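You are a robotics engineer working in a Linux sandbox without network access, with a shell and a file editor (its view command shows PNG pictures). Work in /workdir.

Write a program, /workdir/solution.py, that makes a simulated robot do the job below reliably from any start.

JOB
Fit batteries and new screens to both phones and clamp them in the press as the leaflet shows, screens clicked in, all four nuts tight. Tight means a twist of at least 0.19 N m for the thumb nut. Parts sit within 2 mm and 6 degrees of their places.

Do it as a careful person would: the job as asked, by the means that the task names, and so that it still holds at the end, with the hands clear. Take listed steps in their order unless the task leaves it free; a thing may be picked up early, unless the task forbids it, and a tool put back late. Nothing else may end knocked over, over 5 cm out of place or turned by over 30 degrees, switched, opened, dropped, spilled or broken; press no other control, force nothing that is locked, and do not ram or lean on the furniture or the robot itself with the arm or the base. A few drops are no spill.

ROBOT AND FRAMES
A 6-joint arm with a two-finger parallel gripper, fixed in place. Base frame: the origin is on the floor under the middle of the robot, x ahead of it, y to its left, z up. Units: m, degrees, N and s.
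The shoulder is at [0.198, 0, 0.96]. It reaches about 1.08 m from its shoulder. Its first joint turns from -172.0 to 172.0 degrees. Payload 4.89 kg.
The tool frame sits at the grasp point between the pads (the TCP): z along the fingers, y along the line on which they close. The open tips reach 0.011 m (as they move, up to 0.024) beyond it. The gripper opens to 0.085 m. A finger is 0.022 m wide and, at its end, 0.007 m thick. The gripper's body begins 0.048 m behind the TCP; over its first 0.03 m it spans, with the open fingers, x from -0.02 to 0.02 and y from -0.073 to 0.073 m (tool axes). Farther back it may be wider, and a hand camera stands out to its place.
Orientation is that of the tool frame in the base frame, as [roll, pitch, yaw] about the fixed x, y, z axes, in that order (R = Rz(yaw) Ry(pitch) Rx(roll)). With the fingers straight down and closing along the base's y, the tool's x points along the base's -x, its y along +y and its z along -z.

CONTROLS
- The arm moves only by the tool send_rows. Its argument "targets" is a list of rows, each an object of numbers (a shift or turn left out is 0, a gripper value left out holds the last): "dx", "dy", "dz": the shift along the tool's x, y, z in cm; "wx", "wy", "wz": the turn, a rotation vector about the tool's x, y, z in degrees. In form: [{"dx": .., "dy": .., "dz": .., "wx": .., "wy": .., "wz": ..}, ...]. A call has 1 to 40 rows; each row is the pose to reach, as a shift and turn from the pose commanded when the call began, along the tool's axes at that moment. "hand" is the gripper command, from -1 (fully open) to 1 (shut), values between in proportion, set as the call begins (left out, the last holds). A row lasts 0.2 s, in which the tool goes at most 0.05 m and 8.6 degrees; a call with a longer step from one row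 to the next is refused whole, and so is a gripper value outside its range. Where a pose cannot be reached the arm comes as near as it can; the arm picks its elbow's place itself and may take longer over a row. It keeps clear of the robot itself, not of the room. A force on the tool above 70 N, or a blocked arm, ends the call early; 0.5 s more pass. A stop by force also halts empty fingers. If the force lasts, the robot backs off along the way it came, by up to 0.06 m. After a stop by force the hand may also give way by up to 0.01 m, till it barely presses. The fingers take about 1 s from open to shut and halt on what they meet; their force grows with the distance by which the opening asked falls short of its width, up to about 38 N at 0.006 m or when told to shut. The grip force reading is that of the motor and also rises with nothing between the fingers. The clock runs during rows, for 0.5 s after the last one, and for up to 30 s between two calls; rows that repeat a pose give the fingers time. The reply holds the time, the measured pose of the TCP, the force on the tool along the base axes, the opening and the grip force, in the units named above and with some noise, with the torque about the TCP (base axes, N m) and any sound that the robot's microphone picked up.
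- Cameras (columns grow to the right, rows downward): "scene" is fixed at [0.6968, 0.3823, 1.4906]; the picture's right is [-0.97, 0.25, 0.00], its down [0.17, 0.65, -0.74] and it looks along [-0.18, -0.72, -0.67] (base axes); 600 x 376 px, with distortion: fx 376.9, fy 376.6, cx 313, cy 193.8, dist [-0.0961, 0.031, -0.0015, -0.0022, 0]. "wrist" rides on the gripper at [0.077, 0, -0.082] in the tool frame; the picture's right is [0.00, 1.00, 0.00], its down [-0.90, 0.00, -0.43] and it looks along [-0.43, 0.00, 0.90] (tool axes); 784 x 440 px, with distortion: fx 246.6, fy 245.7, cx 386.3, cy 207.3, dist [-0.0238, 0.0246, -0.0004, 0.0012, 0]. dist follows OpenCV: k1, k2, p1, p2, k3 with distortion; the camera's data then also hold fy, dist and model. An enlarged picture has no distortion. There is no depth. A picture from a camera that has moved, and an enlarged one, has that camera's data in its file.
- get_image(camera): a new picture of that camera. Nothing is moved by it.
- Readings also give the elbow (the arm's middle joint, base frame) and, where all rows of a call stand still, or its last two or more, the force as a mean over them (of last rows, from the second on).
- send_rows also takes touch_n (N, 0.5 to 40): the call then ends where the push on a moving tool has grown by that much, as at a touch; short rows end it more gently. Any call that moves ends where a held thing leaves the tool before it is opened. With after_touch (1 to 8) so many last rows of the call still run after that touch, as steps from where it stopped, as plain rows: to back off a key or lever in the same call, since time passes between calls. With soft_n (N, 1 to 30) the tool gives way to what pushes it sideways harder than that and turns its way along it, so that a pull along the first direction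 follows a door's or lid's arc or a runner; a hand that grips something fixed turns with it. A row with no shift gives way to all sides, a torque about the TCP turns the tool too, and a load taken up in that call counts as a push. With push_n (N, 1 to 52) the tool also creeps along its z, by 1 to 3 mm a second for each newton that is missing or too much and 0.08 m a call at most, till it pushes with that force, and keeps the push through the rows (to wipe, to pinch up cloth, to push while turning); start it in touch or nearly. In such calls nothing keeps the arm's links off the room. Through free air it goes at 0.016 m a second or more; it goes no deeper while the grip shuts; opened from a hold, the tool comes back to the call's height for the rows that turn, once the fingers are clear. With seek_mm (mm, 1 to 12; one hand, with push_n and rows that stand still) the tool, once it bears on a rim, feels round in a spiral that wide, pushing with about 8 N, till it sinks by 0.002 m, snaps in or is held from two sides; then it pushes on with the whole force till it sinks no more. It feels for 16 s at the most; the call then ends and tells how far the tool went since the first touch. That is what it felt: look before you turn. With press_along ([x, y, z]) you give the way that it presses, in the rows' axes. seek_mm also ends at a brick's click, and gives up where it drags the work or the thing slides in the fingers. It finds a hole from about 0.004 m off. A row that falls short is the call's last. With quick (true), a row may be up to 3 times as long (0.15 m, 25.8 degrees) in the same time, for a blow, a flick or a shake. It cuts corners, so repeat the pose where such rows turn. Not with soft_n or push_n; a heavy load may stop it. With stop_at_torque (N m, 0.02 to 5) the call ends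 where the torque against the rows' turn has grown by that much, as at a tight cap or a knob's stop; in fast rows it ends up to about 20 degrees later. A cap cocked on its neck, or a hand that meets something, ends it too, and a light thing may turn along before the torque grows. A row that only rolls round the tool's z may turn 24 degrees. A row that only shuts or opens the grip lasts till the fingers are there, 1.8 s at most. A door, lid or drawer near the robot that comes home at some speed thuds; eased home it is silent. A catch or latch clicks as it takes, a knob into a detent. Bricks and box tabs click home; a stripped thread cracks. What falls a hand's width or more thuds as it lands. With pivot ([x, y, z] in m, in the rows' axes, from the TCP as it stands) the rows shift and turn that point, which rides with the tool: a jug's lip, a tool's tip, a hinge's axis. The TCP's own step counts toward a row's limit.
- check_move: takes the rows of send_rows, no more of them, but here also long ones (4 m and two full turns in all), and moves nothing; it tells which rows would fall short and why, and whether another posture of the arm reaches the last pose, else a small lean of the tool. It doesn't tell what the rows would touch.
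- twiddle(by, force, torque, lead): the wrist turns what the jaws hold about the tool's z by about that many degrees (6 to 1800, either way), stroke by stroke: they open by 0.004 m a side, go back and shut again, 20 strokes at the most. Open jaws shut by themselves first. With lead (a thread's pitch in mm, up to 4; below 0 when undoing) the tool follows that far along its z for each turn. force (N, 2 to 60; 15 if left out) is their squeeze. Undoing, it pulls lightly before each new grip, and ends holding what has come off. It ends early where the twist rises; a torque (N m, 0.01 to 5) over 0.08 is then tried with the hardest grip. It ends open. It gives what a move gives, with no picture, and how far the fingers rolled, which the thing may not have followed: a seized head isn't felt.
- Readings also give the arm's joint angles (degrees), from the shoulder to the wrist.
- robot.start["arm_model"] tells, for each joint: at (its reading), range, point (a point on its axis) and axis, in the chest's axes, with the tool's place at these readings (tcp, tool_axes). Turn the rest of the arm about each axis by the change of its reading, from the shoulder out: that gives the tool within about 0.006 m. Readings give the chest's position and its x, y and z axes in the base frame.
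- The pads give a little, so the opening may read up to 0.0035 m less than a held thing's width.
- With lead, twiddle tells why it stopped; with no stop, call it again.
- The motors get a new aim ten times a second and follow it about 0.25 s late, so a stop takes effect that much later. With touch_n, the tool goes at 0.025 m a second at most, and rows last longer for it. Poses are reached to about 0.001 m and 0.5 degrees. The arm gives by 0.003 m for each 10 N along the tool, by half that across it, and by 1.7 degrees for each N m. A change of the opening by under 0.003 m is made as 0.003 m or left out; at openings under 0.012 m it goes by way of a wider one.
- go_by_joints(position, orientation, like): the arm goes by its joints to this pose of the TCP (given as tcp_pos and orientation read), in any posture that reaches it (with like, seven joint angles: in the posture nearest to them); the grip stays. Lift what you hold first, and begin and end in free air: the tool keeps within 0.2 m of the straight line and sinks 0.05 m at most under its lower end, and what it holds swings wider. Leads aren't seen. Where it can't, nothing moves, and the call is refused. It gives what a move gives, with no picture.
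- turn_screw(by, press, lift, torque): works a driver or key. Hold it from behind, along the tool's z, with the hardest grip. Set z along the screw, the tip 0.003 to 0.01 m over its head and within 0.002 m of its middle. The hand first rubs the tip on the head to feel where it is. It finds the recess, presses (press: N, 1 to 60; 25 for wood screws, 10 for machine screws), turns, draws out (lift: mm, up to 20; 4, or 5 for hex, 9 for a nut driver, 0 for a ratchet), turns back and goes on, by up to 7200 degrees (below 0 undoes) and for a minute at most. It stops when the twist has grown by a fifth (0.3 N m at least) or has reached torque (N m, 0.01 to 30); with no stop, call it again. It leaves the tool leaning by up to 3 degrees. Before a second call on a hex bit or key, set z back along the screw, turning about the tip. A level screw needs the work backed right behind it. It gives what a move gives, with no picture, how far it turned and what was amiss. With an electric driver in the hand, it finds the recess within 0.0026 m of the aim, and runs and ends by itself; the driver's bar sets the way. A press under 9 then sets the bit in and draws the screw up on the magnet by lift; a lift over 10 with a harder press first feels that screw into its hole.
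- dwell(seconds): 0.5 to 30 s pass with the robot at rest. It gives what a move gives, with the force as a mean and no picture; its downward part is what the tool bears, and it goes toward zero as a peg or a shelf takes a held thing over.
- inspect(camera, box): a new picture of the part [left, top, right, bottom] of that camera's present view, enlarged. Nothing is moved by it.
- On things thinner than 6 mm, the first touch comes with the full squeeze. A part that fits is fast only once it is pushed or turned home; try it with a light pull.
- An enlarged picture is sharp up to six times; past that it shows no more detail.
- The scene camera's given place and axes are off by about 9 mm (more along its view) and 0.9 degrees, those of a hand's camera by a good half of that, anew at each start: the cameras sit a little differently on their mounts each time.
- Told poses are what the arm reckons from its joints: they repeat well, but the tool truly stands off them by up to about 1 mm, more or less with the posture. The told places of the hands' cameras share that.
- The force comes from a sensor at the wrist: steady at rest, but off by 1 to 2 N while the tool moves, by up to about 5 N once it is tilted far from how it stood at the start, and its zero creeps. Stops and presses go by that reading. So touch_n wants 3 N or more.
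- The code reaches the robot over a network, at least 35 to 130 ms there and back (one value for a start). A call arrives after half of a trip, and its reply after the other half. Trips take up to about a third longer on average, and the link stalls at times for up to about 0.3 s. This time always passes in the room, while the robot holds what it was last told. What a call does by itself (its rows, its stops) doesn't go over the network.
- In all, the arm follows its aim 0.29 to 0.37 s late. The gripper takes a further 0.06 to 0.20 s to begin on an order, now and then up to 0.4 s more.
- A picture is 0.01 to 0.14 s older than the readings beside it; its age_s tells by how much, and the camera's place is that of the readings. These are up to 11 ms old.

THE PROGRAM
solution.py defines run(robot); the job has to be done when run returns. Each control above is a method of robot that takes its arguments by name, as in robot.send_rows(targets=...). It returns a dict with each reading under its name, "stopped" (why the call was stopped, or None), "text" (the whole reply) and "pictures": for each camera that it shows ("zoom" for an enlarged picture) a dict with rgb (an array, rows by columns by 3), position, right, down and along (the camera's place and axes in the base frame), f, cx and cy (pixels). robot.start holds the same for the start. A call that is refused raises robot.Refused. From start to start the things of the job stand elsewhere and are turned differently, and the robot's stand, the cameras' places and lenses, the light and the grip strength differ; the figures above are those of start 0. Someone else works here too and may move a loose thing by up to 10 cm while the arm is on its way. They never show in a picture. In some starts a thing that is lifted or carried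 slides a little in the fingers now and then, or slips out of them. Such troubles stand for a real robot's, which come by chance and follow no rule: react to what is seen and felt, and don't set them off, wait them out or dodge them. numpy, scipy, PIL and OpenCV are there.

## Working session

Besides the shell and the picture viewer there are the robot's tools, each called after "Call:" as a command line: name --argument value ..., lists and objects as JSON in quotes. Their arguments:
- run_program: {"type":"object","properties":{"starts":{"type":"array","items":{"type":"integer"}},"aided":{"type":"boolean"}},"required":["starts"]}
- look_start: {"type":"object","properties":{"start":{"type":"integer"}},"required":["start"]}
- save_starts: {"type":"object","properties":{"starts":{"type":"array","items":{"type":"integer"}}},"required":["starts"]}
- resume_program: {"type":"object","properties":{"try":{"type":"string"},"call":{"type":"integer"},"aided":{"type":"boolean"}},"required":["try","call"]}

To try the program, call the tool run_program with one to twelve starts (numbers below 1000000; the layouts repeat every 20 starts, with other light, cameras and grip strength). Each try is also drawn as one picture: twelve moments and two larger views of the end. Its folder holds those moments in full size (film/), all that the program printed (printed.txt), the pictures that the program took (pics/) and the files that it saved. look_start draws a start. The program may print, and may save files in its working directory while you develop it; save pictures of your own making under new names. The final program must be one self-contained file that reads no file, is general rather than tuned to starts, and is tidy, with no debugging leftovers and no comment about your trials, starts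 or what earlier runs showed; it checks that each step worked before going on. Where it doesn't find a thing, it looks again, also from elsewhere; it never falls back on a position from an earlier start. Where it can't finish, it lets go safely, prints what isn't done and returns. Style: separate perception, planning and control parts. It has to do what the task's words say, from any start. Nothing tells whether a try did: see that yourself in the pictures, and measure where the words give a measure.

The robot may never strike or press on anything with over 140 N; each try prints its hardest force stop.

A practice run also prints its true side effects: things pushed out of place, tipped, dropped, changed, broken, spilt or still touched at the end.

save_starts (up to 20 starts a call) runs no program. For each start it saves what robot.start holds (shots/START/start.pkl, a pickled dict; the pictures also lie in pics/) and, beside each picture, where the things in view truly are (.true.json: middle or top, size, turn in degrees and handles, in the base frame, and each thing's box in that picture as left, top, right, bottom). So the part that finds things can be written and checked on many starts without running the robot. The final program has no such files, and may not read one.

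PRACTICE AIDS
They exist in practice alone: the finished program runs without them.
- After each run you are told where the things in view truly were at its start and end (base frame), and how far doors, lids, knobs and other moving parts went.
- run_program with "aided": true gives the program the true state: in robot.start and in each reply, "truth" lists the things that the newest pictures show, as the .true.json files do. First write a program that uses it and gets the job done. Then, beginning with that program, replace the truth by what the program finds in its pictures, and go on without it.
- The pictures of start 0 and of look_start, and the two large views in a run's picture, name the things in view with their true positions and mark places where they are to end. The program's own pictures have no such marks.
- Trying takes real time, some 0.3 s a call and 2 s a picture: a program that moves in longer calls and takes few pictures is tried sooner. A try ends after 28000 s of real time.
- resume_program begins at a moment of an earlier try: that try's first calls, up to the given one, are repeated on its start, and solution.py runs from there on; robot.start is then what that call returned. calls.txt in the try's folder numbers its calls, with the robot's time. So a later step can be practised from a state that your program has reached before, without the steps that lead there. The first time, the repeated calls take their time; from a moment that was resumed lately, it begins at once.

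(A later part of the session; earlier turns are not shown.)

```bash
cd /workdir && cat src/d_planning.py src/e_control.py
```

```text
# ======================================================================================
# Planning
# ======================================================================================

class Reach:
    """Tells from the lengths of the arm's links which tool poses it can take with its elbow still bent."""
    MARGIN = 14.0

    def __init__(self, start):
        model = start["arm_model"]
        points, axes = 1000 * np.array(model["point"]), np.array(model["axis"])
        self.hub = 1000 * np.array(start["chest position"]) + points[0]
        self.sideways = (points[5] - points[0]) @ axes[1]
        self.stretch = sum(length(np.cross(points[b] - points[a], axes[1])) for a, b in ((1, 3), (3, 4)))
        self.wrist = abs((points[6] - points[5]) @ axes[5])
        self.hand = abs((1000 * np.array(model["tcp"]) - points[5]) @ axes[6])

    def allows(self, pose):
        wrist = pose.p - self.hand * pose.R[:, 2] - self.hub
        bearing = np.arctan2(wrist[1], wrist[0]) - np.arcsin(self.sideways / max(length(wrist[:2]), 200.0))
        normal = np.array([-np.sin(bearing), np.cos(bearing), 0])
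        forearm_end = wrist - self.wrist * unit(np.cross(pose.R[:, 2], normal))
        return length(np.cross(forearm_end, normal)) < self.stretch - self.MARGIN


class Solid:
    """A convex obstacle: a box in the frame `pose`, which one more plane may cut."""

    def __init__(self, pose, xs, ys, zs, cut=None):
        self.frame, self.corners = pose.inverse(), pose @ box_corners(xs, ys, zs)
        self.normals = np.r_[np.eye(3), -np.eye(3), [cut] if cut else np.zeros((0, 3))]
        self.limits = np.array([max(xs), max(ys), max(zs), -min(xs), -min(ys), -min(zs)] + [0] * bool(cut))

    @staticmethod
    def of(part, pose):
        x, y, z = part.corners()[-1]
        return Solid(pose, (-x, x), (-y, y), (0, z))

    def distances(self, points):
        return ((self.frame @ points) @ self.normals.T - self.limits).max(axis=1)


def clearance(tool, spheres, solids):
    """The least distance of the solids from spheres (rows of x, y, z and radius) in the tool's frame."""
    centres = tool @ spheres[:, :3]
    return min((solid.distances(centres) - spheres[:, 3]).min() for solid in solids)


def whole_hand(gap, load=np.zeros((0, 3))):
    """Spheres for the hand with its fingers and the points of what it holds."""
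    return np.r_[hand_spheres(gap), np.pad(np.r_[finger_points(gap), load], ((0, 0), (0, 1)))]


class Bench:
    """What is known of the things on the bench."""
    FAR = 2000.0

    def __init__(self, press):
        self.press, self.leaflet = press, None
        self.loose = []         # sightings of parts that are still to be fitted
        self.done = []          # steps

    @property
    def heading(self):
        """The tool's heading for work at the press."""
        return self.press.yaw + 270

    def seat(self, step):
        return self.press @ Pose(step.place)

    def fingertips_at(self, point, swing=0.0):
        """The upright tool pose with the shut fingertips at a point of the press's frame."""
        return self.press @ Pose(np.add(point, (0, 0, tip_reach(0))), pointing_down(270 + swing))

    def is_loose(self, seen):
        """Whether a sighting is of something else than a part that is fitted, or drawn on the leaflet."""
        offsets = [self.seat(step).p - seen.pose.p for step in self.done if seen.part in SHAPES[step.part]]
        drawn = min(solid.distances(seen.pose.p[None])[0] for solid in self.tall_solids()) < -12
        return not drawn and all(length(offset[:2]) > 0.3 * seen.part.size[0] for offset in offsets)

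    def note(self, sightings):
        self.loose = distinct(self.loose + [seen for seen in sightings if self.is_loose(seen)])

    def forget(self, part, point):
        self.loose = [seen for seen in self.loose
                      if seen.part is not part or length((seen.pose.p - point)[:2]) > 0.7 * part.size[0]]

    def low_solids(self):
        """The press, and the parts on and beside it."""
        x, y = PRESS_SIZE[0] / 2, PRESS_SIZE[1] / 2
        solids = [Solid(self.press, (-x, x), (-y, y), (MAT_LEVEL, 0))]
        solids += [Solid(self.press @ Pose((*stud, 0)), (-3, 3), (-3, 3), (0, STUD_HEIGHT)) for stud in STUDS]
        solids += [Solid(self.press @ Pose((bay, 0, 0)), np.multiply(xs, side), np.multiply(ys, end), zs)
                   for bay, side, end, (xs, ys, zs) in product(BAYS, (-1, 1), (-1, 1), GUIDES)]
        solids += [Solid.of(step.part, self.seat(step)) for step in self.done]
        return solids + [Solid.of(seen.part, seen.pose) for seen in self.loose if seen.agreement > 0.85]

    def tall_solids(self):
        """The walls, the next workplace and the leaflet."""
        far, slope = self.FAR, np.radians(LEAFLET_SLOPE)
        solids = [Solid(self.press, (BENCH_END, far), (-far, far), (-far, far)),
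                  Solid(self.press, (-far, far), (BENCH_BACK, far), (-far, far)),
                  Solid(self.press, (-far, NEIGHBOUR[0]), (NEIGHBOUR[1], far), (-far, 250))]
        if self.leaflet is not None:
            solids.append(Solid(self.leaflet, (-LEAFLET_WIDTH / 2 - 3, LEAFLET_WIDTH / 2 + 3), (-3, 300),
                                (-40, LEAFLET_HEIGHT * np.sin(slope) + 5), cut=(0, -np.sin(slope), np.cos(slope))))
        return solids


class Relief:
    """The height of everything round a part, apart from the part itself."""
    CELL, RADIUS = 1.0, 260.0

    def __init__(self, bench, seen, view):
        self.frame, solids = bench.press.inverse(), bench.low_solids()
        self.corner = (self.frame @ seen.pose.p - self.RADIUS) * (1, 1, 0)
        rows, columns = np.indices((int(2 * self.RADIUS / self.CELL),) * 2)
        own = seen.pose @ seen.part.corners()
        levels = ground_levels(view, bench.press, self.corner + self.CELL * np.dstack([columns, rows, 0 * rows]),
                               [own] + [solid.corners for solid in solids])
        self.heights = np.maximum(levels + bench.press.p[2], min(bench.press.p[2] + MAT_LEVEL, own[:, 2].min()))
        for solid in solids:
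            covered = cv2.fillConvexPoly(np.zeros(rows.shape, np.uint8), cv2.convexHull(self.cells(solid.corners)), 1) > 0
            self.heights[covered] = np.maximum(self.heights[covered], solid.corners[:, 2].max())

    def cells(self, points):
        return ((self.frame @ points - self.corner)[:, :2] / self.CELL).round().astype(np.int32)

    def depths(self, points):
        """How far each point lies under the surface."""
        columns, rows = self.cells(points).clip(0, len(self.heights) - 1).T
        return self.heights[rows, columns] - points[:, 2]


@dataclass
class Grasp:
    tool: Pose
    opening: float
    lean: float         # of the tool against the part
    way_in: np.ndarray  # the last stretch of the approach, from where the fingertips are still over the part


class Planner:
    """Chooses where the tool goes: within reach, and clear of the press, the leaflet and the surroundings."""
    LEEWAY = 1.0                # how far the relief may be wrong
    OVERTURN = (55, -35)        # leans that are a quarter turn apart, with the camera still off the bench

    def __init__(self, reach, camera, bench):
        self.reach, self.camera, self.bench = reach, camera, bench
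        self.failed = []        # tool poses of grasps that came to nothing

    def failures_at(self, seen):
        return sum(length((tool.p - seen.pose.p)[:2]) < seen.part.size[1] / 2 + 15 for tool in self.failed)

    def viewpoint(self, target, distance, swing, lean, slant):
        """A tool pose from which the camera sees the target: as asked for, or else as nearly so as can be."""
        tall, low, hand = self.bench.tall_solids(), self.bench.low_solids(), whole_hand(FULL_GAP)
        changes = product(range(-90, 91, 15), range(-45, 41, 5))
        for more_swing, more_lean in sorted(changes, key=lambda change: abs(change[0]) + 5 * abs(change[1])):
            tool = self.camera.stand_to_see(target, self.bench.heading + swing + more_swing, lean + more_lean, slant, distance)
            sight = np.linspace(target, (tool @ self.camera.mount).p, 12)[1:]
            if (abs(swing + more_swing) <= 90 and self.reach.allows(tool) and clearance(tool, hand, tall + low) > 12
                    and min(solid.distances(sight).min() for solid in tall) > 5):
                return tool
        return None

    def grasp(self, seen, relief, overturn=False):
        """The best way to take a part, or to take it so that it can be given a quarter turn; None if there is none."""
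        part, (width, extent, height) = seen.part, seen.part.size
        swings = range(-180, 180, 15) if part.symmetry == 0 else (0,) if part.is_slab else (0, 180)
        attitudes = product(swings, self.OVERTURN if overturn else range(-30, 31, 5))
        if overturn and part is LYING_NUT:
            attitudes = zip(swings, self.OVERTURN)
        elif part is WASHER and seen.pose.tilt > 0:
            attitudes = product(swings, range(-60, 61, 10))
        shifts = np.linspace(-1, 1, 9) * min(extent / 2 - 10, 52) if part.is_slab else (0, -3, 3, -6, 6)
        options = []
        for (swing, lean), shift, spare in product(attitudes, shifts, (12, 7, 4)):
            R = pointing_down(270 + swing, lean)
            tips = turn("z", swing) @ (0, shift, height / 2) + R[:, 2] * (height / 2 - part.tips)
            tool = seen.pose @ Pose(tips - R[:, 2] * tip_reach(width), R)
            off_heading = abs(wrap(tool.yaw - self.bench.heading))
            cost = 0.02 * off_heading + 0.15 * (abs(lean) + tool.tilt) + 12 * abs(shift) / extent + 0.25 * (12 - spare)
            if off_heading < 125:
                options.append((cost, Grasp(tool, width + spare, lean, np.zeros(3))))
        best, least, solids = None, np.inf, (self.bench.low_solids(), self.bench.tall_solids())
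        for cost, grasp in sorted(options, key=lambda option: option[0]):
            if cost >= least:
                break
            cost += self.fit_grasp(grasp, seen, relief, *solids)
            if cost < least:
                best, least = grasp, cost
        return best

    def fit_grasp(self, grasp, seen, relief, low, tall):
        """Raise a grasp until the fingers are free; return what is to be said against it, as a cost."""
        (width, _, height), across = seen.part.size, grasp.tool.R[:, 1]
        up = unit((0, 0, 1) - across * across[2])
        sweep = np.concatenate([finger_points(gap) for gap in (grasp.opening + 2, width + 3, width)])
        sweep[:, 0] *= 1.1
        lift = 0.0
        for _ in range(2):
            lift += max(0.0, relief.depths(grasp.tool.shifted(lift * up) @ sweep).max() - self.LEEWAY) / up[2]
        tool = grasp.tool = grasp.tool.shifted(lift * up)
        along, _, depth = tool.inverse() @ (seen.pose @ (0, 0, height / 2))
        if depth - tip_reach(width) > 0.05 * height or (abs(along) > 9 and not seen.part.is_slab):
            return np.inf
        if not (self.reach.allows(tool) and self.reach.allows(tool.raised(90))):
            return np.inf
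        near = clearance(tool, hand_spheres(grasp.opening), low)
        far = clearance(tool, whole_hand(grasp.opening), tall)
        if min(near, far) < 2:
            return np.inf
        grasp.way_in = up * (((seen.pose @ seen.part.edges.points) @ up).max() - ((tool @ sweep) @ up).min() + 4)
        tried = sum(length((tool.inverse() @ failed).twist()) < 9 for failed in self.failed)
        return 0.8 * lift + 0.5 * max(0, 6 - near) + 0.7 * max(0, 15 - far) + 10 * tried

    def drag(self, seen, relief):
        """The shift that is likely to free a slab for the fingers."""
        pose, (width, extent, _) = seen.pose, seen.part.size
        if pose.tilt > 4:
            return -14 * unit(pose.R[:, 2] * (1, 1, 0))
        underside = pose @ patch((3 - width / 2, width / 2 - 3), (3 - extent / 2, extent / 2 - 3), 0, 24)
        beside = pose @ np.concatenate([patch((side * (width / 2 + 3), side * (width / 2 + 14)), (-25, 25), 0, 8)
                                        for side in (-1, 1)])

        def is_free(shift):
            on_bench = (self.bench.press.inverse() @ (pose.p + shift))[1] > BENCH_FRONT + 60
            return on_bench and relief.depths(underside + shift).max() < 2.5

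        directions = [turn("z", self.bench.press.yaw + angle)[:, 0] for angle in range(0, 360, 15)]
        shifts = [shift for direction in directions for shift in takewhile(is_free, np.outer(range(4, 170, 4), direction))]
        return min(shifts, key=lambda shift: np.mean(relief.depths(beside + shift) > 2.5) + 0.001 * length(shift), default=None)

    def parking(self, centre, lean):
        """A tool pose with this lean that holds a point of the tool's frame just over a free spot of the mat."""
        solids, best, most = self.bench.low_solids(), None, 3.0
        room = np.r_[hand_spheres(40), [(*centre, 40)]]
        for x, swing in product((0, -40, 40, -80, 80), (-90, 90)):
            R = pointing_down(self.bench.heading + swing, lean)
            tool = Pose(self.bench.press @ (x, -170, MAT_LEVEL + 13) - R @ centre, R)
            free = min(clearance(tool, room, solids), 25) - 0.02 * abs(x)
            if self.reach.allows(tool) and free > most:
                best, most = tool, free
        return best

    def route(self, start, goal):
        """Poses that lead from start to goal, over all that is on the press and round the front of the leaflet."""
        bench = self.bench
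        height = bench.press.p[2] + tip_reach(0) + (56 if any(step.part is NUT for step in bench.done) else 44)

        def way_out(pose):
            poses = [pose.at_height(max(pose.p[2], height))]
            if bench.leaflet is not None:
                depth = (bench.leaflet.inverse() @ pose.p)[1] + 70 - 0.55 * (poses[0].p[2] - height)
                if depth > 0:
                    poses.append(poses[0].shifted(-depth * bench.leaflet.R[:, 1]))
            return poses

        if length((goal.p - start.p)[:2]) < 6 and length((start.inverse() @ goal).twist()[3:]) < 6:
            return [goal]
        height += 25 * (max(start.tilt, goal.tilt) > 20)
        out, back = way_out(start), way_out(goal)[::-1]
        if abs(wrap(start.yaw - bench.heading) - wrap(goal.yaw - bench.heading)) > 140:
            out.append(Pose((out[-1].p + back[0].p) / 2, pointing_down(bench.heading)))
        return without_repeats([start] + out + back + [goal])

    def low_route(self, start, goal, gap, load):
        """A route that stays low until the hand or its load (points in the tool's frame) meets with something."""
        hand, solids = whole_hand(gap, load), self.bench.low_solids() + self.bench.tall_solids()
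        lowest = ((start @ hand[:, :3])[:, 2] - hand[:, 3]).min()
        poses = [start.raised(max(0.0, self.bench.press.p[2] + 13 - lowest))]
        for corner in self.route(start, goal):
            way = [Pose(point, start.R) for point in np.linspace(poses[-1].p, corner.at_height(poses[-1].p[2]).p, 50)]
            free = list(takewhile(lambda pose: clearance(pose, hand, solids) > 5, way))
            poses += free[-1:]
            if len(free) < len(way):
                break
        return without_repeats([start] + poses + self.route(poses[-1], goal))


def without_repeats(poses):
    """The poses that follow the first, less those that repeat the one before."""
    return [b for a, b in zip(poses, poses[1:]) if length((a.inverse() @ b).twist()) > 0.5]


# ======================================================================================
# Control
# ======================================================================================

class Arm:
    """Moves the tool to poses in the base frame.

    Rows count from the commanded pose, which the readings show only to about a millimetre, so
    that pose is reckoned from the rows sent and corrected by the readings in a Kalman filter.
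    """
    SCATTER = np.array([0.32] * 3 + [0.15] * 3) ** 2
    MAX_ROWS = 40

    def __init__(self, robot):
        self.robot = robot
        self.take_reading(robot.start)

    def take_reading(self, reply):
        """Start the reckoning afresh from a reply."""
        self.reply = reply
        self.aim, self.doubt = self.pose, np.diag(2 * self.SCATTER)

    @property
    def pose(self):
        return Pose(1000 * np.array(self.reply["tcp_pos"]), turn("xyz", self.reply["orientation"]))

    @property
    def gap(self):
        return 1000 * self.reply["finger_gap"]

    @property
    def force(self):
        return np.array(self.reply.get("mean force", self.reply["wrist_force"]), float)

    @property
    def twist(self):
        """The torque with which the tool is resisted in a clockwise turn, seen from above."""
        return self.reply["ft_torque"][2]

    @property
    def holds(self):
        return self.reply["grip_force"] > 4 and self.gap > 5

    def heard(self, sound):
        return sound in str(self.reply.get("heard", ""))

    def send(self, poses, gap=None, **options):
        """Run one row for each pose; tell whether the call was stopped."""
        steps = [(self.aim.inverse() @ pose).twist().round(1) for pose in poses]
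        rows = [dict(zip(("dx", "dy", "dz", "wx", "wy", "wz"), map(float, [*step[:3] / 10, *step[3:]])))
                for step in steps]
        if gap is not None:
            options["hand"] = float(np.clip(1 - 2 * gap / FULL_GAP, -1, 1))
        reply = self.robot.send_rows(targets=rows, **options)
        stop = reply["stopped"] or ("out of reach" if "short by" in reply["text"] else None)
        if stop and "touch_n" in options and "as much as was asked" in stop:
            self.reply = reply
            way = self.aim.R @ steps[-1][:3] / length(steps[-1][:3])
            self.aim = Pose(self.aim.p + way * (way @ (self.pose.p - self.aim.p)), self.aim.R)
            self.doubt[:3, :3] += np.outer(way, way) * self.SCATTER[0]
        elif stop or "push_n" in options:
            self.take_reading(reply)
        else:
            self.reply = reply
            self.reckon(steps[-1])
        return bool(stop)

    def reckon(self, step):
        shift = self.aim.R @ step[:3]
        self.aim = self.aim @ Pose.from_twist(step)
        spread = np.eye(6)
        spread[:3, 3:] = np.radians(np.cross(np.eye(3), shift)).T
        self.doubt = spread @ self.doubt @ spread.T + np.diag(0.01 * self.SCATTER)
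        moved = np.array([length(shift[:2]) > 3] * 2 + [abs(shift[2]) > 3] + [length(step[3:]) > 1.5] * 3)
        if moved.any():
            error = Pose(self.pose.p - self.aim.p, self.pose.R @ self.aim.R.T).twist()
            seen = np.eye(6)[moved]
            gain = self.doubt @ seen.T @ np.linalg.inv(seen @ self.doubt @ seen.T + np.diag(self.SCATTER[moved]))
            fix = Pose.from_twist(gain @ error[moved])
            self.aim = Pose(self.aim.p + fix.p, fix.R @ self.aim.R)
            self.doubt -= gain @ seen @ self.doubt

    def move(self, goal, step=40.0, **options):
        """Go straight to a pose, `step` millimetres a row; tell whether the way was cut short."""
        while True:
            way = (self.aim.inverse() @ goal).twist()
            count = max(1, int(np.ceil(max(length(way[:3]) / step, length(way[3:]) / 8.0))))
            poses = [self.aim @ Pose.from_twist(way * row / count) for row in range(1, min(count + 1, self.MAX_ROWS))]
            if self.send(poses + poses[-1:], **options):
                return True
            if count < self.MAX_ROWS:
                return False

    def grip(self, gap):
        self.send([self.aim] * 3, gap=gap)

    def lower(self, goal, force=6.0):
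        """Creep to a pose; tell whether something was touched on the way."""
        return self.move(goal, step=1.0, touch_n=force)

    def roll(self, angle, step, **options):
        """Turn about the tool's axis, `step` degrees a row; tell whether the turn was cut short."""
        angles = np.linspace(0, angle, int(np.ceil(abs(angle) / step)) + 1)[1:]
        return self.send([self.aim @ Pose.level((0, 0, 0), a) for a in (*angles, angle)], **options)
```

```bash
cd /workdir && cat src/f_job.py; cat tmp/hooks.py; cat build.sh
```

```text
# ======================================================================================
# The job
# ======================================================================================

@dataclass(frozen=True)
class Step:
    """A part and where it goes: x, y and the height of its underside in the frame of the press."""
    part: Part
    place: tuple
    entry: float        # how high above its place it is lined up
    slack: float        # how far above its place it may come to rest in the fingers
    release: float      # by how much the fingers open to let it go

    def __str__(self):
        end = {0: "", 1: " at the back", -1: " at the front"}[int(np.sign(self.place[1])) * (self.part.symmetry == 0)]
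        return f"{self.part.name}{end} in the {'gold' if self.place[0] < 0 else 'blue'} bay"


BAYS = (-BAY_OFFSET, BAY_OFFSET)
STUDS = [(bay, end) for bay in BAYS for end in (-STUD_OFFSET, STUD_OFFSET)]
NUT_SEAT, NUT_OPENING, TIGHTENING_TORQUE = 23.0, 35.0, 0.28
FACET, STROKE = 360 / 14, 9
STEPS = ([Step(body, (bay, 0, 0), 9, 2.0, 6) for body, bay in zip((GOLD_BODY, BLUE_BODY), BAYS)]
         + [Step(BATTERY, (bay, -9, 1.5), 10, 3.5, 4) for bay in BAYS]
         + [Step(screen, (bay, 0, 7), 9, 2.0, 6) for screen, bay in zip((WHITE_SCREEN, BLACK_SCREEN), BAYS)]
         + [Step(PAD, (bay, 0, 8), 8, 2.0, 6) for bay in BAYS]
         + [Step(PLATE, (bay, 0, 13), 24, -2.0, 6) for bay in BAYS]
         + [Step(WASHER, (*stud, 21), 19, 3.0, 6) for stud in STUDS]
         + [Step(NUT, (*stud, 29.5), 8, 2.2, 8) for stud in STUDS])


@dataclass
class Hold:
    """How a part lies in the tool's frame, and the pose that the camera makes out for it then."""
    pose: Pose
    look: Pose


SURVEYS = ([(x, y, 390, 0) for x, y in ((-330, -90), (-330, 140), (0, 100), (330, 140), (330, -90), (0, -100))],
           [(x, y, 290, 25) for x, ys in ((-440, (-130, 60, 250)), (-220, (250, 60, -130)), (0, (-130, 60)),
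                                          (220, (-130, 60, 250)), (440, (250, 60, -130))) for y in ys])


class Job:
    def __init__(self, robot):
        self.robot = robot
        self.arm = Arm(robot)
        self.reach = Reach(robot.start)
        self.camera = Camera(robot, self.arm)
        self.press = self.planner = None
        self.loose = []         # sightings of parts that are still to be fitted
        self.done = []          # steps

    # ---- moving

    def go(self, goal, **options):
        """Travel through free air; tell whether the tool got there."""
        nuts_on = any(step.part is NUT for step in self.done)
        height = self.press.p[2] + tip_reach(0) + (56 if nuts_on else 44)
        return not any(self.arm.move(pose, **options) for pose in self.planner.route(self.arm.aim, goal, height))

    def look(self, target, distance, points, swing=0.0, lean=0.0, slant=0.0):
        """A picture of the points, from a distance to the target; None if there is no place to take it from."""
        tool = self.planner.viewpoint(target, distance, swing, lean, slant)
        if tool is None or not self.go(tool, gap=FULL_GAP):
            return None
        return self.camera.shoot(points)

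    def look_down_on(self, part, pose, margin):
        """A close picture of a part at a pose, taken with the tool upright if that can be."""
        distance, extent = 150 + 0.35 * part.size[1], part.size[1] / 2 + margin
        slant = max(0.0, np.degrees(np.arctan2(extent, distance)) - 15)
        return self.look(pose @ (0, 0, part.size[2]), distance, pose @ part.corners(margin), slant=slant)

    def fingertips_at(self, point, swing=0.0):
        """The upright tool pose with the shut fingertips at a point of the press's frame."""
        return self.press @ Pose(np.add(point, (0, 0, tip_reach(0))), pointing_down(270 + swing))

    def feel(self, place, highest, lowest, rub=0.0):
        """The height of what the shut fingertips meet at a place of the press's frame, after rubbing in a circle."""
        above = self.fingertips_at((*place, highest + 3))
        self.go(above, gap=SHUT)
        if self.arm.lower(self.fingertips_at((*place, lowest - 3)), force=3.5):
            pressing = self.arm.aim.raised(-2.5)
            circle = [Pose(pressing.p + offset, pressing.R) for offset in ring(2 * rub, 0, 12)] if rub else []
            self.arm.send([pressing] * 2 + circle + circle[:1] + [pressing] * 2)
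        height = self.arm.pose.p[2] - self.press.p[2] - tip_reach(0)
        self.arm.move(above)
        return height

    # ---- getting to know the bench

    def set_up(self):
        self.arm.move(self.arm.aim.at_height(max(self.arm.aim.p[2], BENCH_HEIGHT + 320)), gap=FULL_GAP)
        self.press = self.find_press()
        self.planner = Planner(self.reach, self.camera, self.press)
        self.find_leaflet()
        self.calibrate()

    def find_press(self):
        mat = find_mat(self.robot)
        here = self.arm.aim.p
        bearing = np.degrees(np.arctan2(*(here if mat is None else mat)[1::-1]))
        for swing in (0, -25, 25, -50, 50, -80, 80):
            outwards = turn("z", bearing + swing)[:, 0]
            tool = Pose(560 * outwards + (0, 0, BENCH_HEIGHT + 340), pointing_down(bearing + swing + 180, 8))
            self.arm.move(tool)
            press = find_press(self.camera.shoot(), (*(650 * outwards[:2]), BENCH_HEIGHT), 450)
            if press is not None:
                return Pose.level(press.p, press.yaw)
        raise Trouble("the press was not found")

    def find_leaflet(self):
        for x, lean in ((0, -48), (-80, -40), (80, -40)):
            self.arm.move(self.camera.stand_to_see(self.press @ (x, 220, 70), self.planner.heading, lean + 13, 13, 400))
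            leaflet = find_leaflet(self.camera.shoot(), self.press)
            if leaflet is not None:
                self.planner.add_leaflet(leaflet)
                return

    def calibrate(self):
        """Look at the press from many places and feel its height, to find where it is and where the camera sits."""
        matches = []

        def observe(stations):
            for x, y, z, swing in stations:
                self.go(self.fingertips_at((x, y, z), swing), gap=FULL_GAP)
                view = self.camera.shoot(self.press @ box_corners((-90, 90), (-65, 65), [0]))
                seen = find_press(view, self.press.p, 130)
                if seen:
                    matches.append(Matches(view, LABELS, seen, 1.0))
            if len(matches) < 4:
                raise Trouble("the press could not be seen well enough")

        observe([(0, 0, 220, 0), (0, 0, 220, -90), (0, 0, 90, -90), (0, 0, 90, 90), (0, 0, 220, 90), (0, -60, 150, 0)])
        self.press = self.camera.calibrate(matches, self.press)
        self.press = self.press.raised(self.feel((0, 0), 25, -25))
        observe([(0, 0, 60, 0), (-52, 60, 40, 0), (52, 60, 40, 0), (52, 0, 40, 0), (-52, 0, 40, 0)])
        self.press = self.camera.calibrate(matches, self.press)
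        leaflet, self.planner = self.planner.leaflet, Planner(self.reach, self.camera, self.press)
        if leaflet is not None:
            self.planner.add_leaflet(leaflet)

    # ---- finding parts

    def seat(self, step):
        return self.press @ Pose(step.place)

    def is_fitted(self, seen):
        offsets = [self.seat(step).p - seen.pose.p for step in self.done if step.part is seen.part]
        return any(length(offset[:2]) < 0.3 * seen.part.size[0] for offset in offsets)

    def note(self, sightings):
        """Remember sightings, apart from those of parts that are already fitted."""
        self.loose = distinct(self.loose + [seen for seen in sightings if not self.is_fitted(seen)])

    def scan(self, parts, centre, distance, swing=0.0, levels=(-5,)):
        """Look over the bench round a point and note the parts of these kinds."""
        half = 0.46 * distance
        view = self.look(centre, distance, centre + box_corners([0], (-half, half), [0]) @ turn("z", self.press.yaw + swing).T, swing, 13, 13)
        for level in levels if view else ():
            self.note(search(view, parts, centre, 1.7 * half, self.press.p[2] + level, self.press.yaw, least=0.55))

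    def survey(self, parts, stations, enough):
        for x, y, distance, swing in stations:
            if not enough():
                self.scan(parts, self.press @ (x, y, 0), distance, swing)

    def look_closely(self, part, pose):
        """Look down on a part that is thought to lie at a pose; None if it isn't there."""
        view = self.look_down_on(part, pose, 25)
        found = search(view, [part], pose.p, part.size[1] / 2 + 30, pose.p[2], self.press.yaw, least=0.72,
                       doubt=(5, 5, 8, 6, 6, 5)) if view else []
        found = [seen for seen in found if not self.is_fitted(seen)]
        return min(found, key=lambda seen: length(seen.pose.p - pose.p), default=None)

    def locate(self, step):
        """The pose of a loose part for this step, seen from close above."""
        part, seat = step.part, self.seat(step)

        def rumours():
            return [seen for seen in self.loose if seen.part is part]

        for stations in (*SURVEYS, SURVEYS[0], []):
            while rumours():
                rumour = min(rumours(), key=lambda seen: length(seen.pose.p - seat.p) + 1000 * max(0, 0.85 - seen.agreement))
                self.loose.remove(rumour)
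                seen = self.look_closely(part, rumour.pose)
                if seen:
                    return seen
            self.survey([part], stations, enough=lambda: any(seen.agreement > 0.85 for seen in rumours()))
        raise Trouble(f"no {part.name} was found")

    # ---- handling

    def pick(self, seen):
        """Take a part that has been seen; return how it lies in the fingers, or None if that failed."""
        part, pose = seen.part, seen.pose
        flat = pose.tilt < (3 if part.symmetry else 12)
        pose, doubt = (Pose.level(pose.p, pose.yaw), (3, 3, 3, 0.01, 0.01, 3)) if flat else (pose, (3, 3, 3, 3, 3, 3))
        others = [solid_of(other.part, other.pose) for other in self.loose if other.agreement > 0.85]
        grasps = self.planner.grasps(part, pose, others)
        if not grasps:
            raise Trouble(f"the {part.name} lies out of reach")
        grasp, planned = grasps[0], grasps[0].tool.inverse() @ pose
        if not self.go(grasp.tool.raised(part.size[2] - part.tips + 12), gap=grasp.opening):
            return None
        seen = recognise([self.camera.shoot(pose @ part.corners(10)), seen.view], part, pose, doubt)
        if seen is None:
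            return None
        pose = seen.pose
        on_rib = abs(pose.p[2] - self.press.p[2] - RIB_LEVEL) < 2
        tips = part.tips if on_rib else max(part.tips, 0.5)
        tool = (pose @ planned.inverse()).raised(tips - part.tips)
        self.arm.move(tool.raised(part.size[2] - tips + 4))
        self.arm.move(tool, step=2.5, touch_n=5.0)
        if self.arm.pose.p[2] - tool.p[2] + tips > 0.6 * part.size[2] + 0.5:
            return None
        self.arm.grip(part.size[0] - part.squeeze)
        if not self.arm.holds or abs(self.arm.gap - part.size[0] + 1) > 2.5:
            self.arm.grip(grasp.opening)
            return None
        view = self.camera.shoot(pose @ part.corners(10))
        seen = recognise([view], part, pose, (3, 3, 1, *doubt[3:]), least=0.55)
        if seen:
            pose = on_plane(view, seen, pose)
        hold = Hold(view.tool.inverse() @ pose, view.tool.inverse() @ (seen.pose if seen else pose))
        self.arm.move(self.arm.aim.raised(12), step=6.0)
        return hold if self.arm.holds else None

    def measure_hold(self, part, hold):
        """Look whether the part has slid in the fingers; return how it lies now."""
        view = self.camera.shoot(self.arm.pose @ hold.pose @ part.corners(10))
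        best = recognise([view], part, view.tool @ hold.look, (0.5, 0.5, 0.3, 0.3, 0.1, 0.3), least=0.5)
        for shift, pitch in ((0, 0), (6, 0), (-6, 0), (0, 7), (0, -7), (14, 0), (-14, 0), (0, 15), (0, -15)):
            if best and best.agreement > 0.85:
                break
            guess = view.tool @ hold.look @ Pose((0, shift, 0), turn("x", pitch))
            seen = recognise([view], part, guess, (1, 5, 2, 4 if part.symmetry else 0.3, 0.1, 0.5), least=0.55)
            if seen and (best is None or seen.agreement > best.agreement + 0.15):
                best = seen
        if best is None:
            return hold
        look = view.tool.inverse() @ best.pose
        slide = (hold.look.inverse() @ look).twist()
        if length(slide[:3]) < 0.8 and length(slide[3:]) < 1.0:
            return hold
        return Hold(look @ hold.look.inverse() @ hold.pose, look)

    def place(self, step, hold):
        """Set the held part in its place and let go; tell whether it got there in the fingers."""
        part, seat = step.part, self.seat(step)
        if part.symmetry == 0:
            seat = min((seat @ Pose.level((0, 0, 0), yaw) for yaw in range(-90, 91, 15)),
                       key=lambda pose: abs(wrap((pose @ hold.pose.inverse()).yaw - self.planner.heading)))
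        if not self.go(seat.raised(step.entry) @ hold.pose.inverse()) or not self.arm.holds:
            return False
        for offset in [(0, 0), (0, 0), *(size * turn("z", angle)[:2, 0] for size in (1.0, 2.0) for angle in (90, 270, 0, 180))]:
            hold = self.measure_hold(part, hold)
            tool = seat @ Pose((*offset, 0)) @ hold.pose.inverse()
            self.arm.move(tool.raised(step.entry))
            self.arm.lower(tool.raised(-2))
            self.short = self.arm.pose.p[2] - tool.p[2]
            if not self.arm.holds:
                return False
            if self.short < step.slack + max(0, -part.tips):
                break
            self.arm.move(tool.raised(step.entry), step=4.0)
        self.arm.grip(part.size[0] + step.release)
        self.arm.move(self.arm.aim.raised(step.entry + 10))
        return True

    def inspect_step(self, step):
        """How the part lies relative to its place, from above; None if it isn't seen there."""
        part, seat = step.part, self.seat(step)
        view = self.look_down_on(part, seat, 12)
        seen = view and recognise([view], part, seat, (2, 2, 0.5, 0.5, 0.5, 2), least=0.55)
        return seen and seat.inverse() @ seen.pose

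    def click_screen(self, step):
        """Press the screen home with the shut fingertips."""
        top = self.fingertips_at(np.add(step.place, (0, 0, step.part.size[2])))
        self.go(top.raised(8), gap=0.5)
        self.arm.lower(top.raised(-4), force=4.0)
        clicked = False
        while not clicked and self.arm.force[2] < 55:
            self.arm.send([self.arm.aim.raised(-2)] * 3)
            clicked = self.arm.heard("snap")
        self.arm.move(top.raised(15), step=8.0)
        return clicked

    # ---- nuts

    def nut_height(self, step, play):
        """Feel how far a nut stands over the place where it is tight; it does so by about `play`."""
        top = NUT_SEAT + NUT.size[2]
        return self.feel(step.place[:2], top + play + 1.5, top) - top

    def straddle(self, step, play, swing):
        """Lower the open jaws round a nut."""
        tool = self.fingertips_at((*step.place[:2], NUT_SEAT + play + 4), swing)
        self.go(tool.raised(16), gap=NUT_OPENING)
        self.arm.move(tool, step=2.5, touch_n=5.0)

    def run_down(self, step, play, facets):
        """Spin a free nut down by so many of its facets."""
        self.straddle(step, play, STROKE * FACET / 2)
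        while facets > 0:
            stroke = min(facets, STROKE)
            self.arm.grip(NUT.size[0] - 4)
            self.arm.roll(stroke * FACET, 22, stop_at_torque=0.15)
            self.arm.grip(NUT_OPENING)
            facets, play = facets - stroke, play - stroke * FACET / 360 * THREAD_PITCH
            if facets > 0:
                self.arm.roll(-stroke * FACET, 22)
                self.arm.move(self.fingertips_at((*step.place[:2], NUT_SEAT + play + 4), STROKE * FACET / 2))

    def nip(self, step, swing):
        """Turn a nut on by a facet, or until it is tight; return the twist that it took and the swing reached."""
        self.straddle(step, 0.0, swing)
        idle = self.arm.twist
        self.arm.grip(SHUT)
        self.arm.roll(FACET, 3.0, stop_at_torque=max(0.03, TIGHTENING_TORQUE - (self.arm.twist - idle)))
        twist, swing = self.arm.twist - idle, wrap(self.arm.pose.yaw - self.planner.heading)
        self.arm.grip(NUT_OPENING)
        return twist, (swing + FACET / 2) % FACET - FACET / 2

    def tighten(self, pair, skew=0.0):
        """Tighten the two nuts of a plate by turns, so that the plate stays level."""
        for step, goal in zip(pair, (0.8, 0.8 + skew)):
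            play = self.nut_height(step, step.place[2] - NUT_SEAT)
            self.run_down(step, play, round((play - 1.5) / THREAD_PITCH * 360 / FACET))
            play = np.mean([self.nut_height(step, 1.5) for _ in range(2)])
            self.run_down(step, play, round((play - goal) / THREAD_PITCH * 360 / FACET))
        swings, twists = [STROKE * FACET / 2 % FACET] * 2, [0, 0]
        for _ in range(24):
            for k, step in enumerate(pair):
                twists[k], swings[k] = self.nip(step, swings[k])
            if min(twists) > 0.22:
                break
        for step in pair:
            self.nut_height(step, 0.5)

    def fit_part(self, step):
        for _ in range(5):
            hold = self.pick(self.locate(step))
            if hold is not None and self.place(step, hold):
                if step.part is not WASHER:
                    top = step.place[2] + step.part.size[2]
                    if self.feel(step.place[:2], top + 5, top - 6) > top + 0.3 and step.part is BATTERY:
                        self.feel(step.place[:2], top + 5, top - 6, rub=2.0)
                offset = self.inspect_step(step)
                if offset is not None and length(offset.p[:2]) < 2:
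                    return
            self.scan([step.part], self.arm.pose.at_height(self.press.p[2]).p, 300, levels=(-1, -14, 10, 22))
        raise Trouble(f"the {step} could not be fitted")

    def assemble(self):
        self.survey(PARTS, SURVEYS[0], enough=lambda: False)
        for step in STEPS:
            self.fit_part(step)
            if step.part in (WHITE_SCREEN, BLACK_SCREEN) and not self.click_screen(step):
                raise Trouble(f"the {step} did not click in")
            self.done.append(step)

    def clamp(self):
        nuts = [step for step in STEPS if step.part is NUT]
        for pair in (nuts[:2], nuts[2:]):
            self.tighten(pair)
        self.arm.move(self.arm.aim.raised(80), gap=FULL_GAP)
import pickle as _pk, time as _time, traceback as _tb
np.set_printoptions(precision=2,suppress=True,linewidth=220)
_LOG=[]; _TAG=['']; _F=open('trace.txt','w'); _S=[None]; _J=[None]
def _say(*a): print(*a,file=_F,flush=True)
_STD=('clock','tcp_pos','orientation','wrist_force','ft_torque','finger_gap','grip_force','joint angles','elbow','chest position','chest axes',"joints allow a turn about the tool's z of",'mean force')
_LAST={}
def _watch(out,s,P):
    res=[]
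    if P is None: return res
    tcp=Pose(1000*np.array(out['tcp_pos']),turn('xyz',out['orientation']))
    for t in out.get('truth') or []:
        c=1000*np.array(t['centre'])
        if out['grip_force']>4 and out['finger_gap']>0.005 and length(c-tcp@(0,0,20))<22 and abs(1000*t['size'][0]-1000*out['finger_gap'])<4:
            res.append(f"| {t['name'][:6]} {(tcp.inverse()@c).round(0)} t{t.get('tilt')}")
    return res
class _Spy:
    def __init__(s,r): s.r=r; s.start=r.start; s.Refused=r.Refused; s.truth=r.start.get('truth'); s.n=0; _S[0]=s; s.clock=0
    def __getattr__(s,name):
        f=getattr(s.r,name)
        def g(**kw):
            out=f(**kw); s.n+=1
            if name=='inspect':
                s.truth=out.get('truth')
                _LOG.append(dict(tag=_TAG[0],call=s.n,camera=kw['camera'],picture={k:v for k,v in out['pictures']['zoom'].items() if k!='rgb'},truth=s.truth))
                _say(f'    #{s.n} picture {len(_LOG)-1}')
            else:
                s.clock=out['clock']
                extra=[l.replace("the force on the tool changed by as much as was asked; the commanded pose now lies on the row's line, as far along as the tool got",'touch') for l in out['text'].split('\n') if l.split(':')[0] not in _STD and not l.startswith('truth')]
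                p=1000*np.array(out['tcp_pos']); P=_J[0].press if _J[0] else None
                if P is not None: p=P.inverse()@p
                tr=_watch(out,s,P)
                _say(f"    #{s.n} {out['clock']} {name[:4]} {({k:(round(v,2) if isinstance(v,float) else v) for k,v in kw.items() if k!='targets'})} p{p.round(1)} F{np.array(out.get('mean force',out['wrist_force'])).round(1)} T{out['ft_torque'][2]} gap {out['finger_gap']*1000:.1f}/{out['grip_force']}",*(['!!']+extra if extra else []),*tr)
            return out
        return g
def _fmt(x):
    P=_J[0].press
    if isinstance(x,Pose): return str(x.twist())
    if isinstance(x,Sighting): return f'<{x.part.name} {(P.inverse()@x.pose).twist()} {x.agreement:.2f}>'
    if isinstance(x,Part): return x.name
    if isinstance(x,Hold): return f'{x.pose.twist()[:3]} look {(x.pose.inverse()@x.look).twist()}'
    if isinstance(x,Step): return str(x)
    if isinstance(x,(list,tuple)): return '['+', '.join(_fmt(y) for y in x[:6])+']'
    if isinstance(x,(View,)) or callable(x): return '.'
    return str(x.round(1) if isinstance(x,np.ndarray) else x)
def _trace(cls,name,rel=False):
    f=getattr(cls,name)
    def g(self,*a,**k):
        old=_TAG[0]; _TAG[0]=name+' '+(a[0].part.name if a and isinstance(a[0],Sighting) else _fmt(a[0]) if a and isinstance(a[0],(Part,Step)) else ''); tag=_TAG[0]; t=_time.time()
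        _say(f'> {tag} #{_S[0].n}')
        try: out=f(self,*a,**k)
        finally: _TAG[0]=old
        _say(f'< {tag}:',_fmt(_J[0].press.inverse()@out if rel and out is not None else out),f'({_time.time()-t:.0f}s)'); return out
    setattr(cls,name,g)
for _n in ('find_leaflet','calibrate','scan','look_closely','pick','measure_hold','place','inspect_step','click_screen','nip','fit_part','tighten','run_down','nut_height','recover','feel','put_down','seat_battery','final_check'):
    if hasattr(Job,_n): _trace(Job,_n)
_shoot=Camera.shoot
def _shoot2(self,*a,**k):
    v=_shoot(self,*a,**k); _LOG[-1].update(tool=(v.tool.p,v.tool.R),gap=self.arm.gap); return v
Camera.shoot=_shoot2
_rec=recognise
def recognise(view,part,guess,*a,**k):
    out=_rec(view,part,guess,*a,**k)
    if not _TAG[0].startswith(('scan','look_cl')):
        _LOG[-1].setdefault('fits',[]).append((part.name,(guess.p,guess.R),out and (out.pose.p,out.pose.R),out and out.agreement))
        _say('      fit',out and ((guess.inverse()@out.pose).twist(),round(float(out.agreement),2)))
    return out
_init=Job.__init__
def _init2(self,robot): _J[0]=self; _init(self,_Spy(robot))
Job.__init__=_init2
def _dump(job):
    _pk.dump(dict(start={k:v for k,v in job.robot.start.items() if k!='truth'},log=_LOG,error=job.camera.error,press=None if job.press is None else (job.press.p,job.press.R),leaflet=job.planner and job.planner.leaflet and (job.planner.leaflet.p,job.planner.leaflet.R)),open('log.pkl','wb'))
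#!/bin/bash
# build.sh [tail files...] : joins the parts into solution.py
cd /workdir; cat src/[a-z]_*.py "$@" > solution.py; cat src/[a-z]_*.py > tmp/sol.py
```

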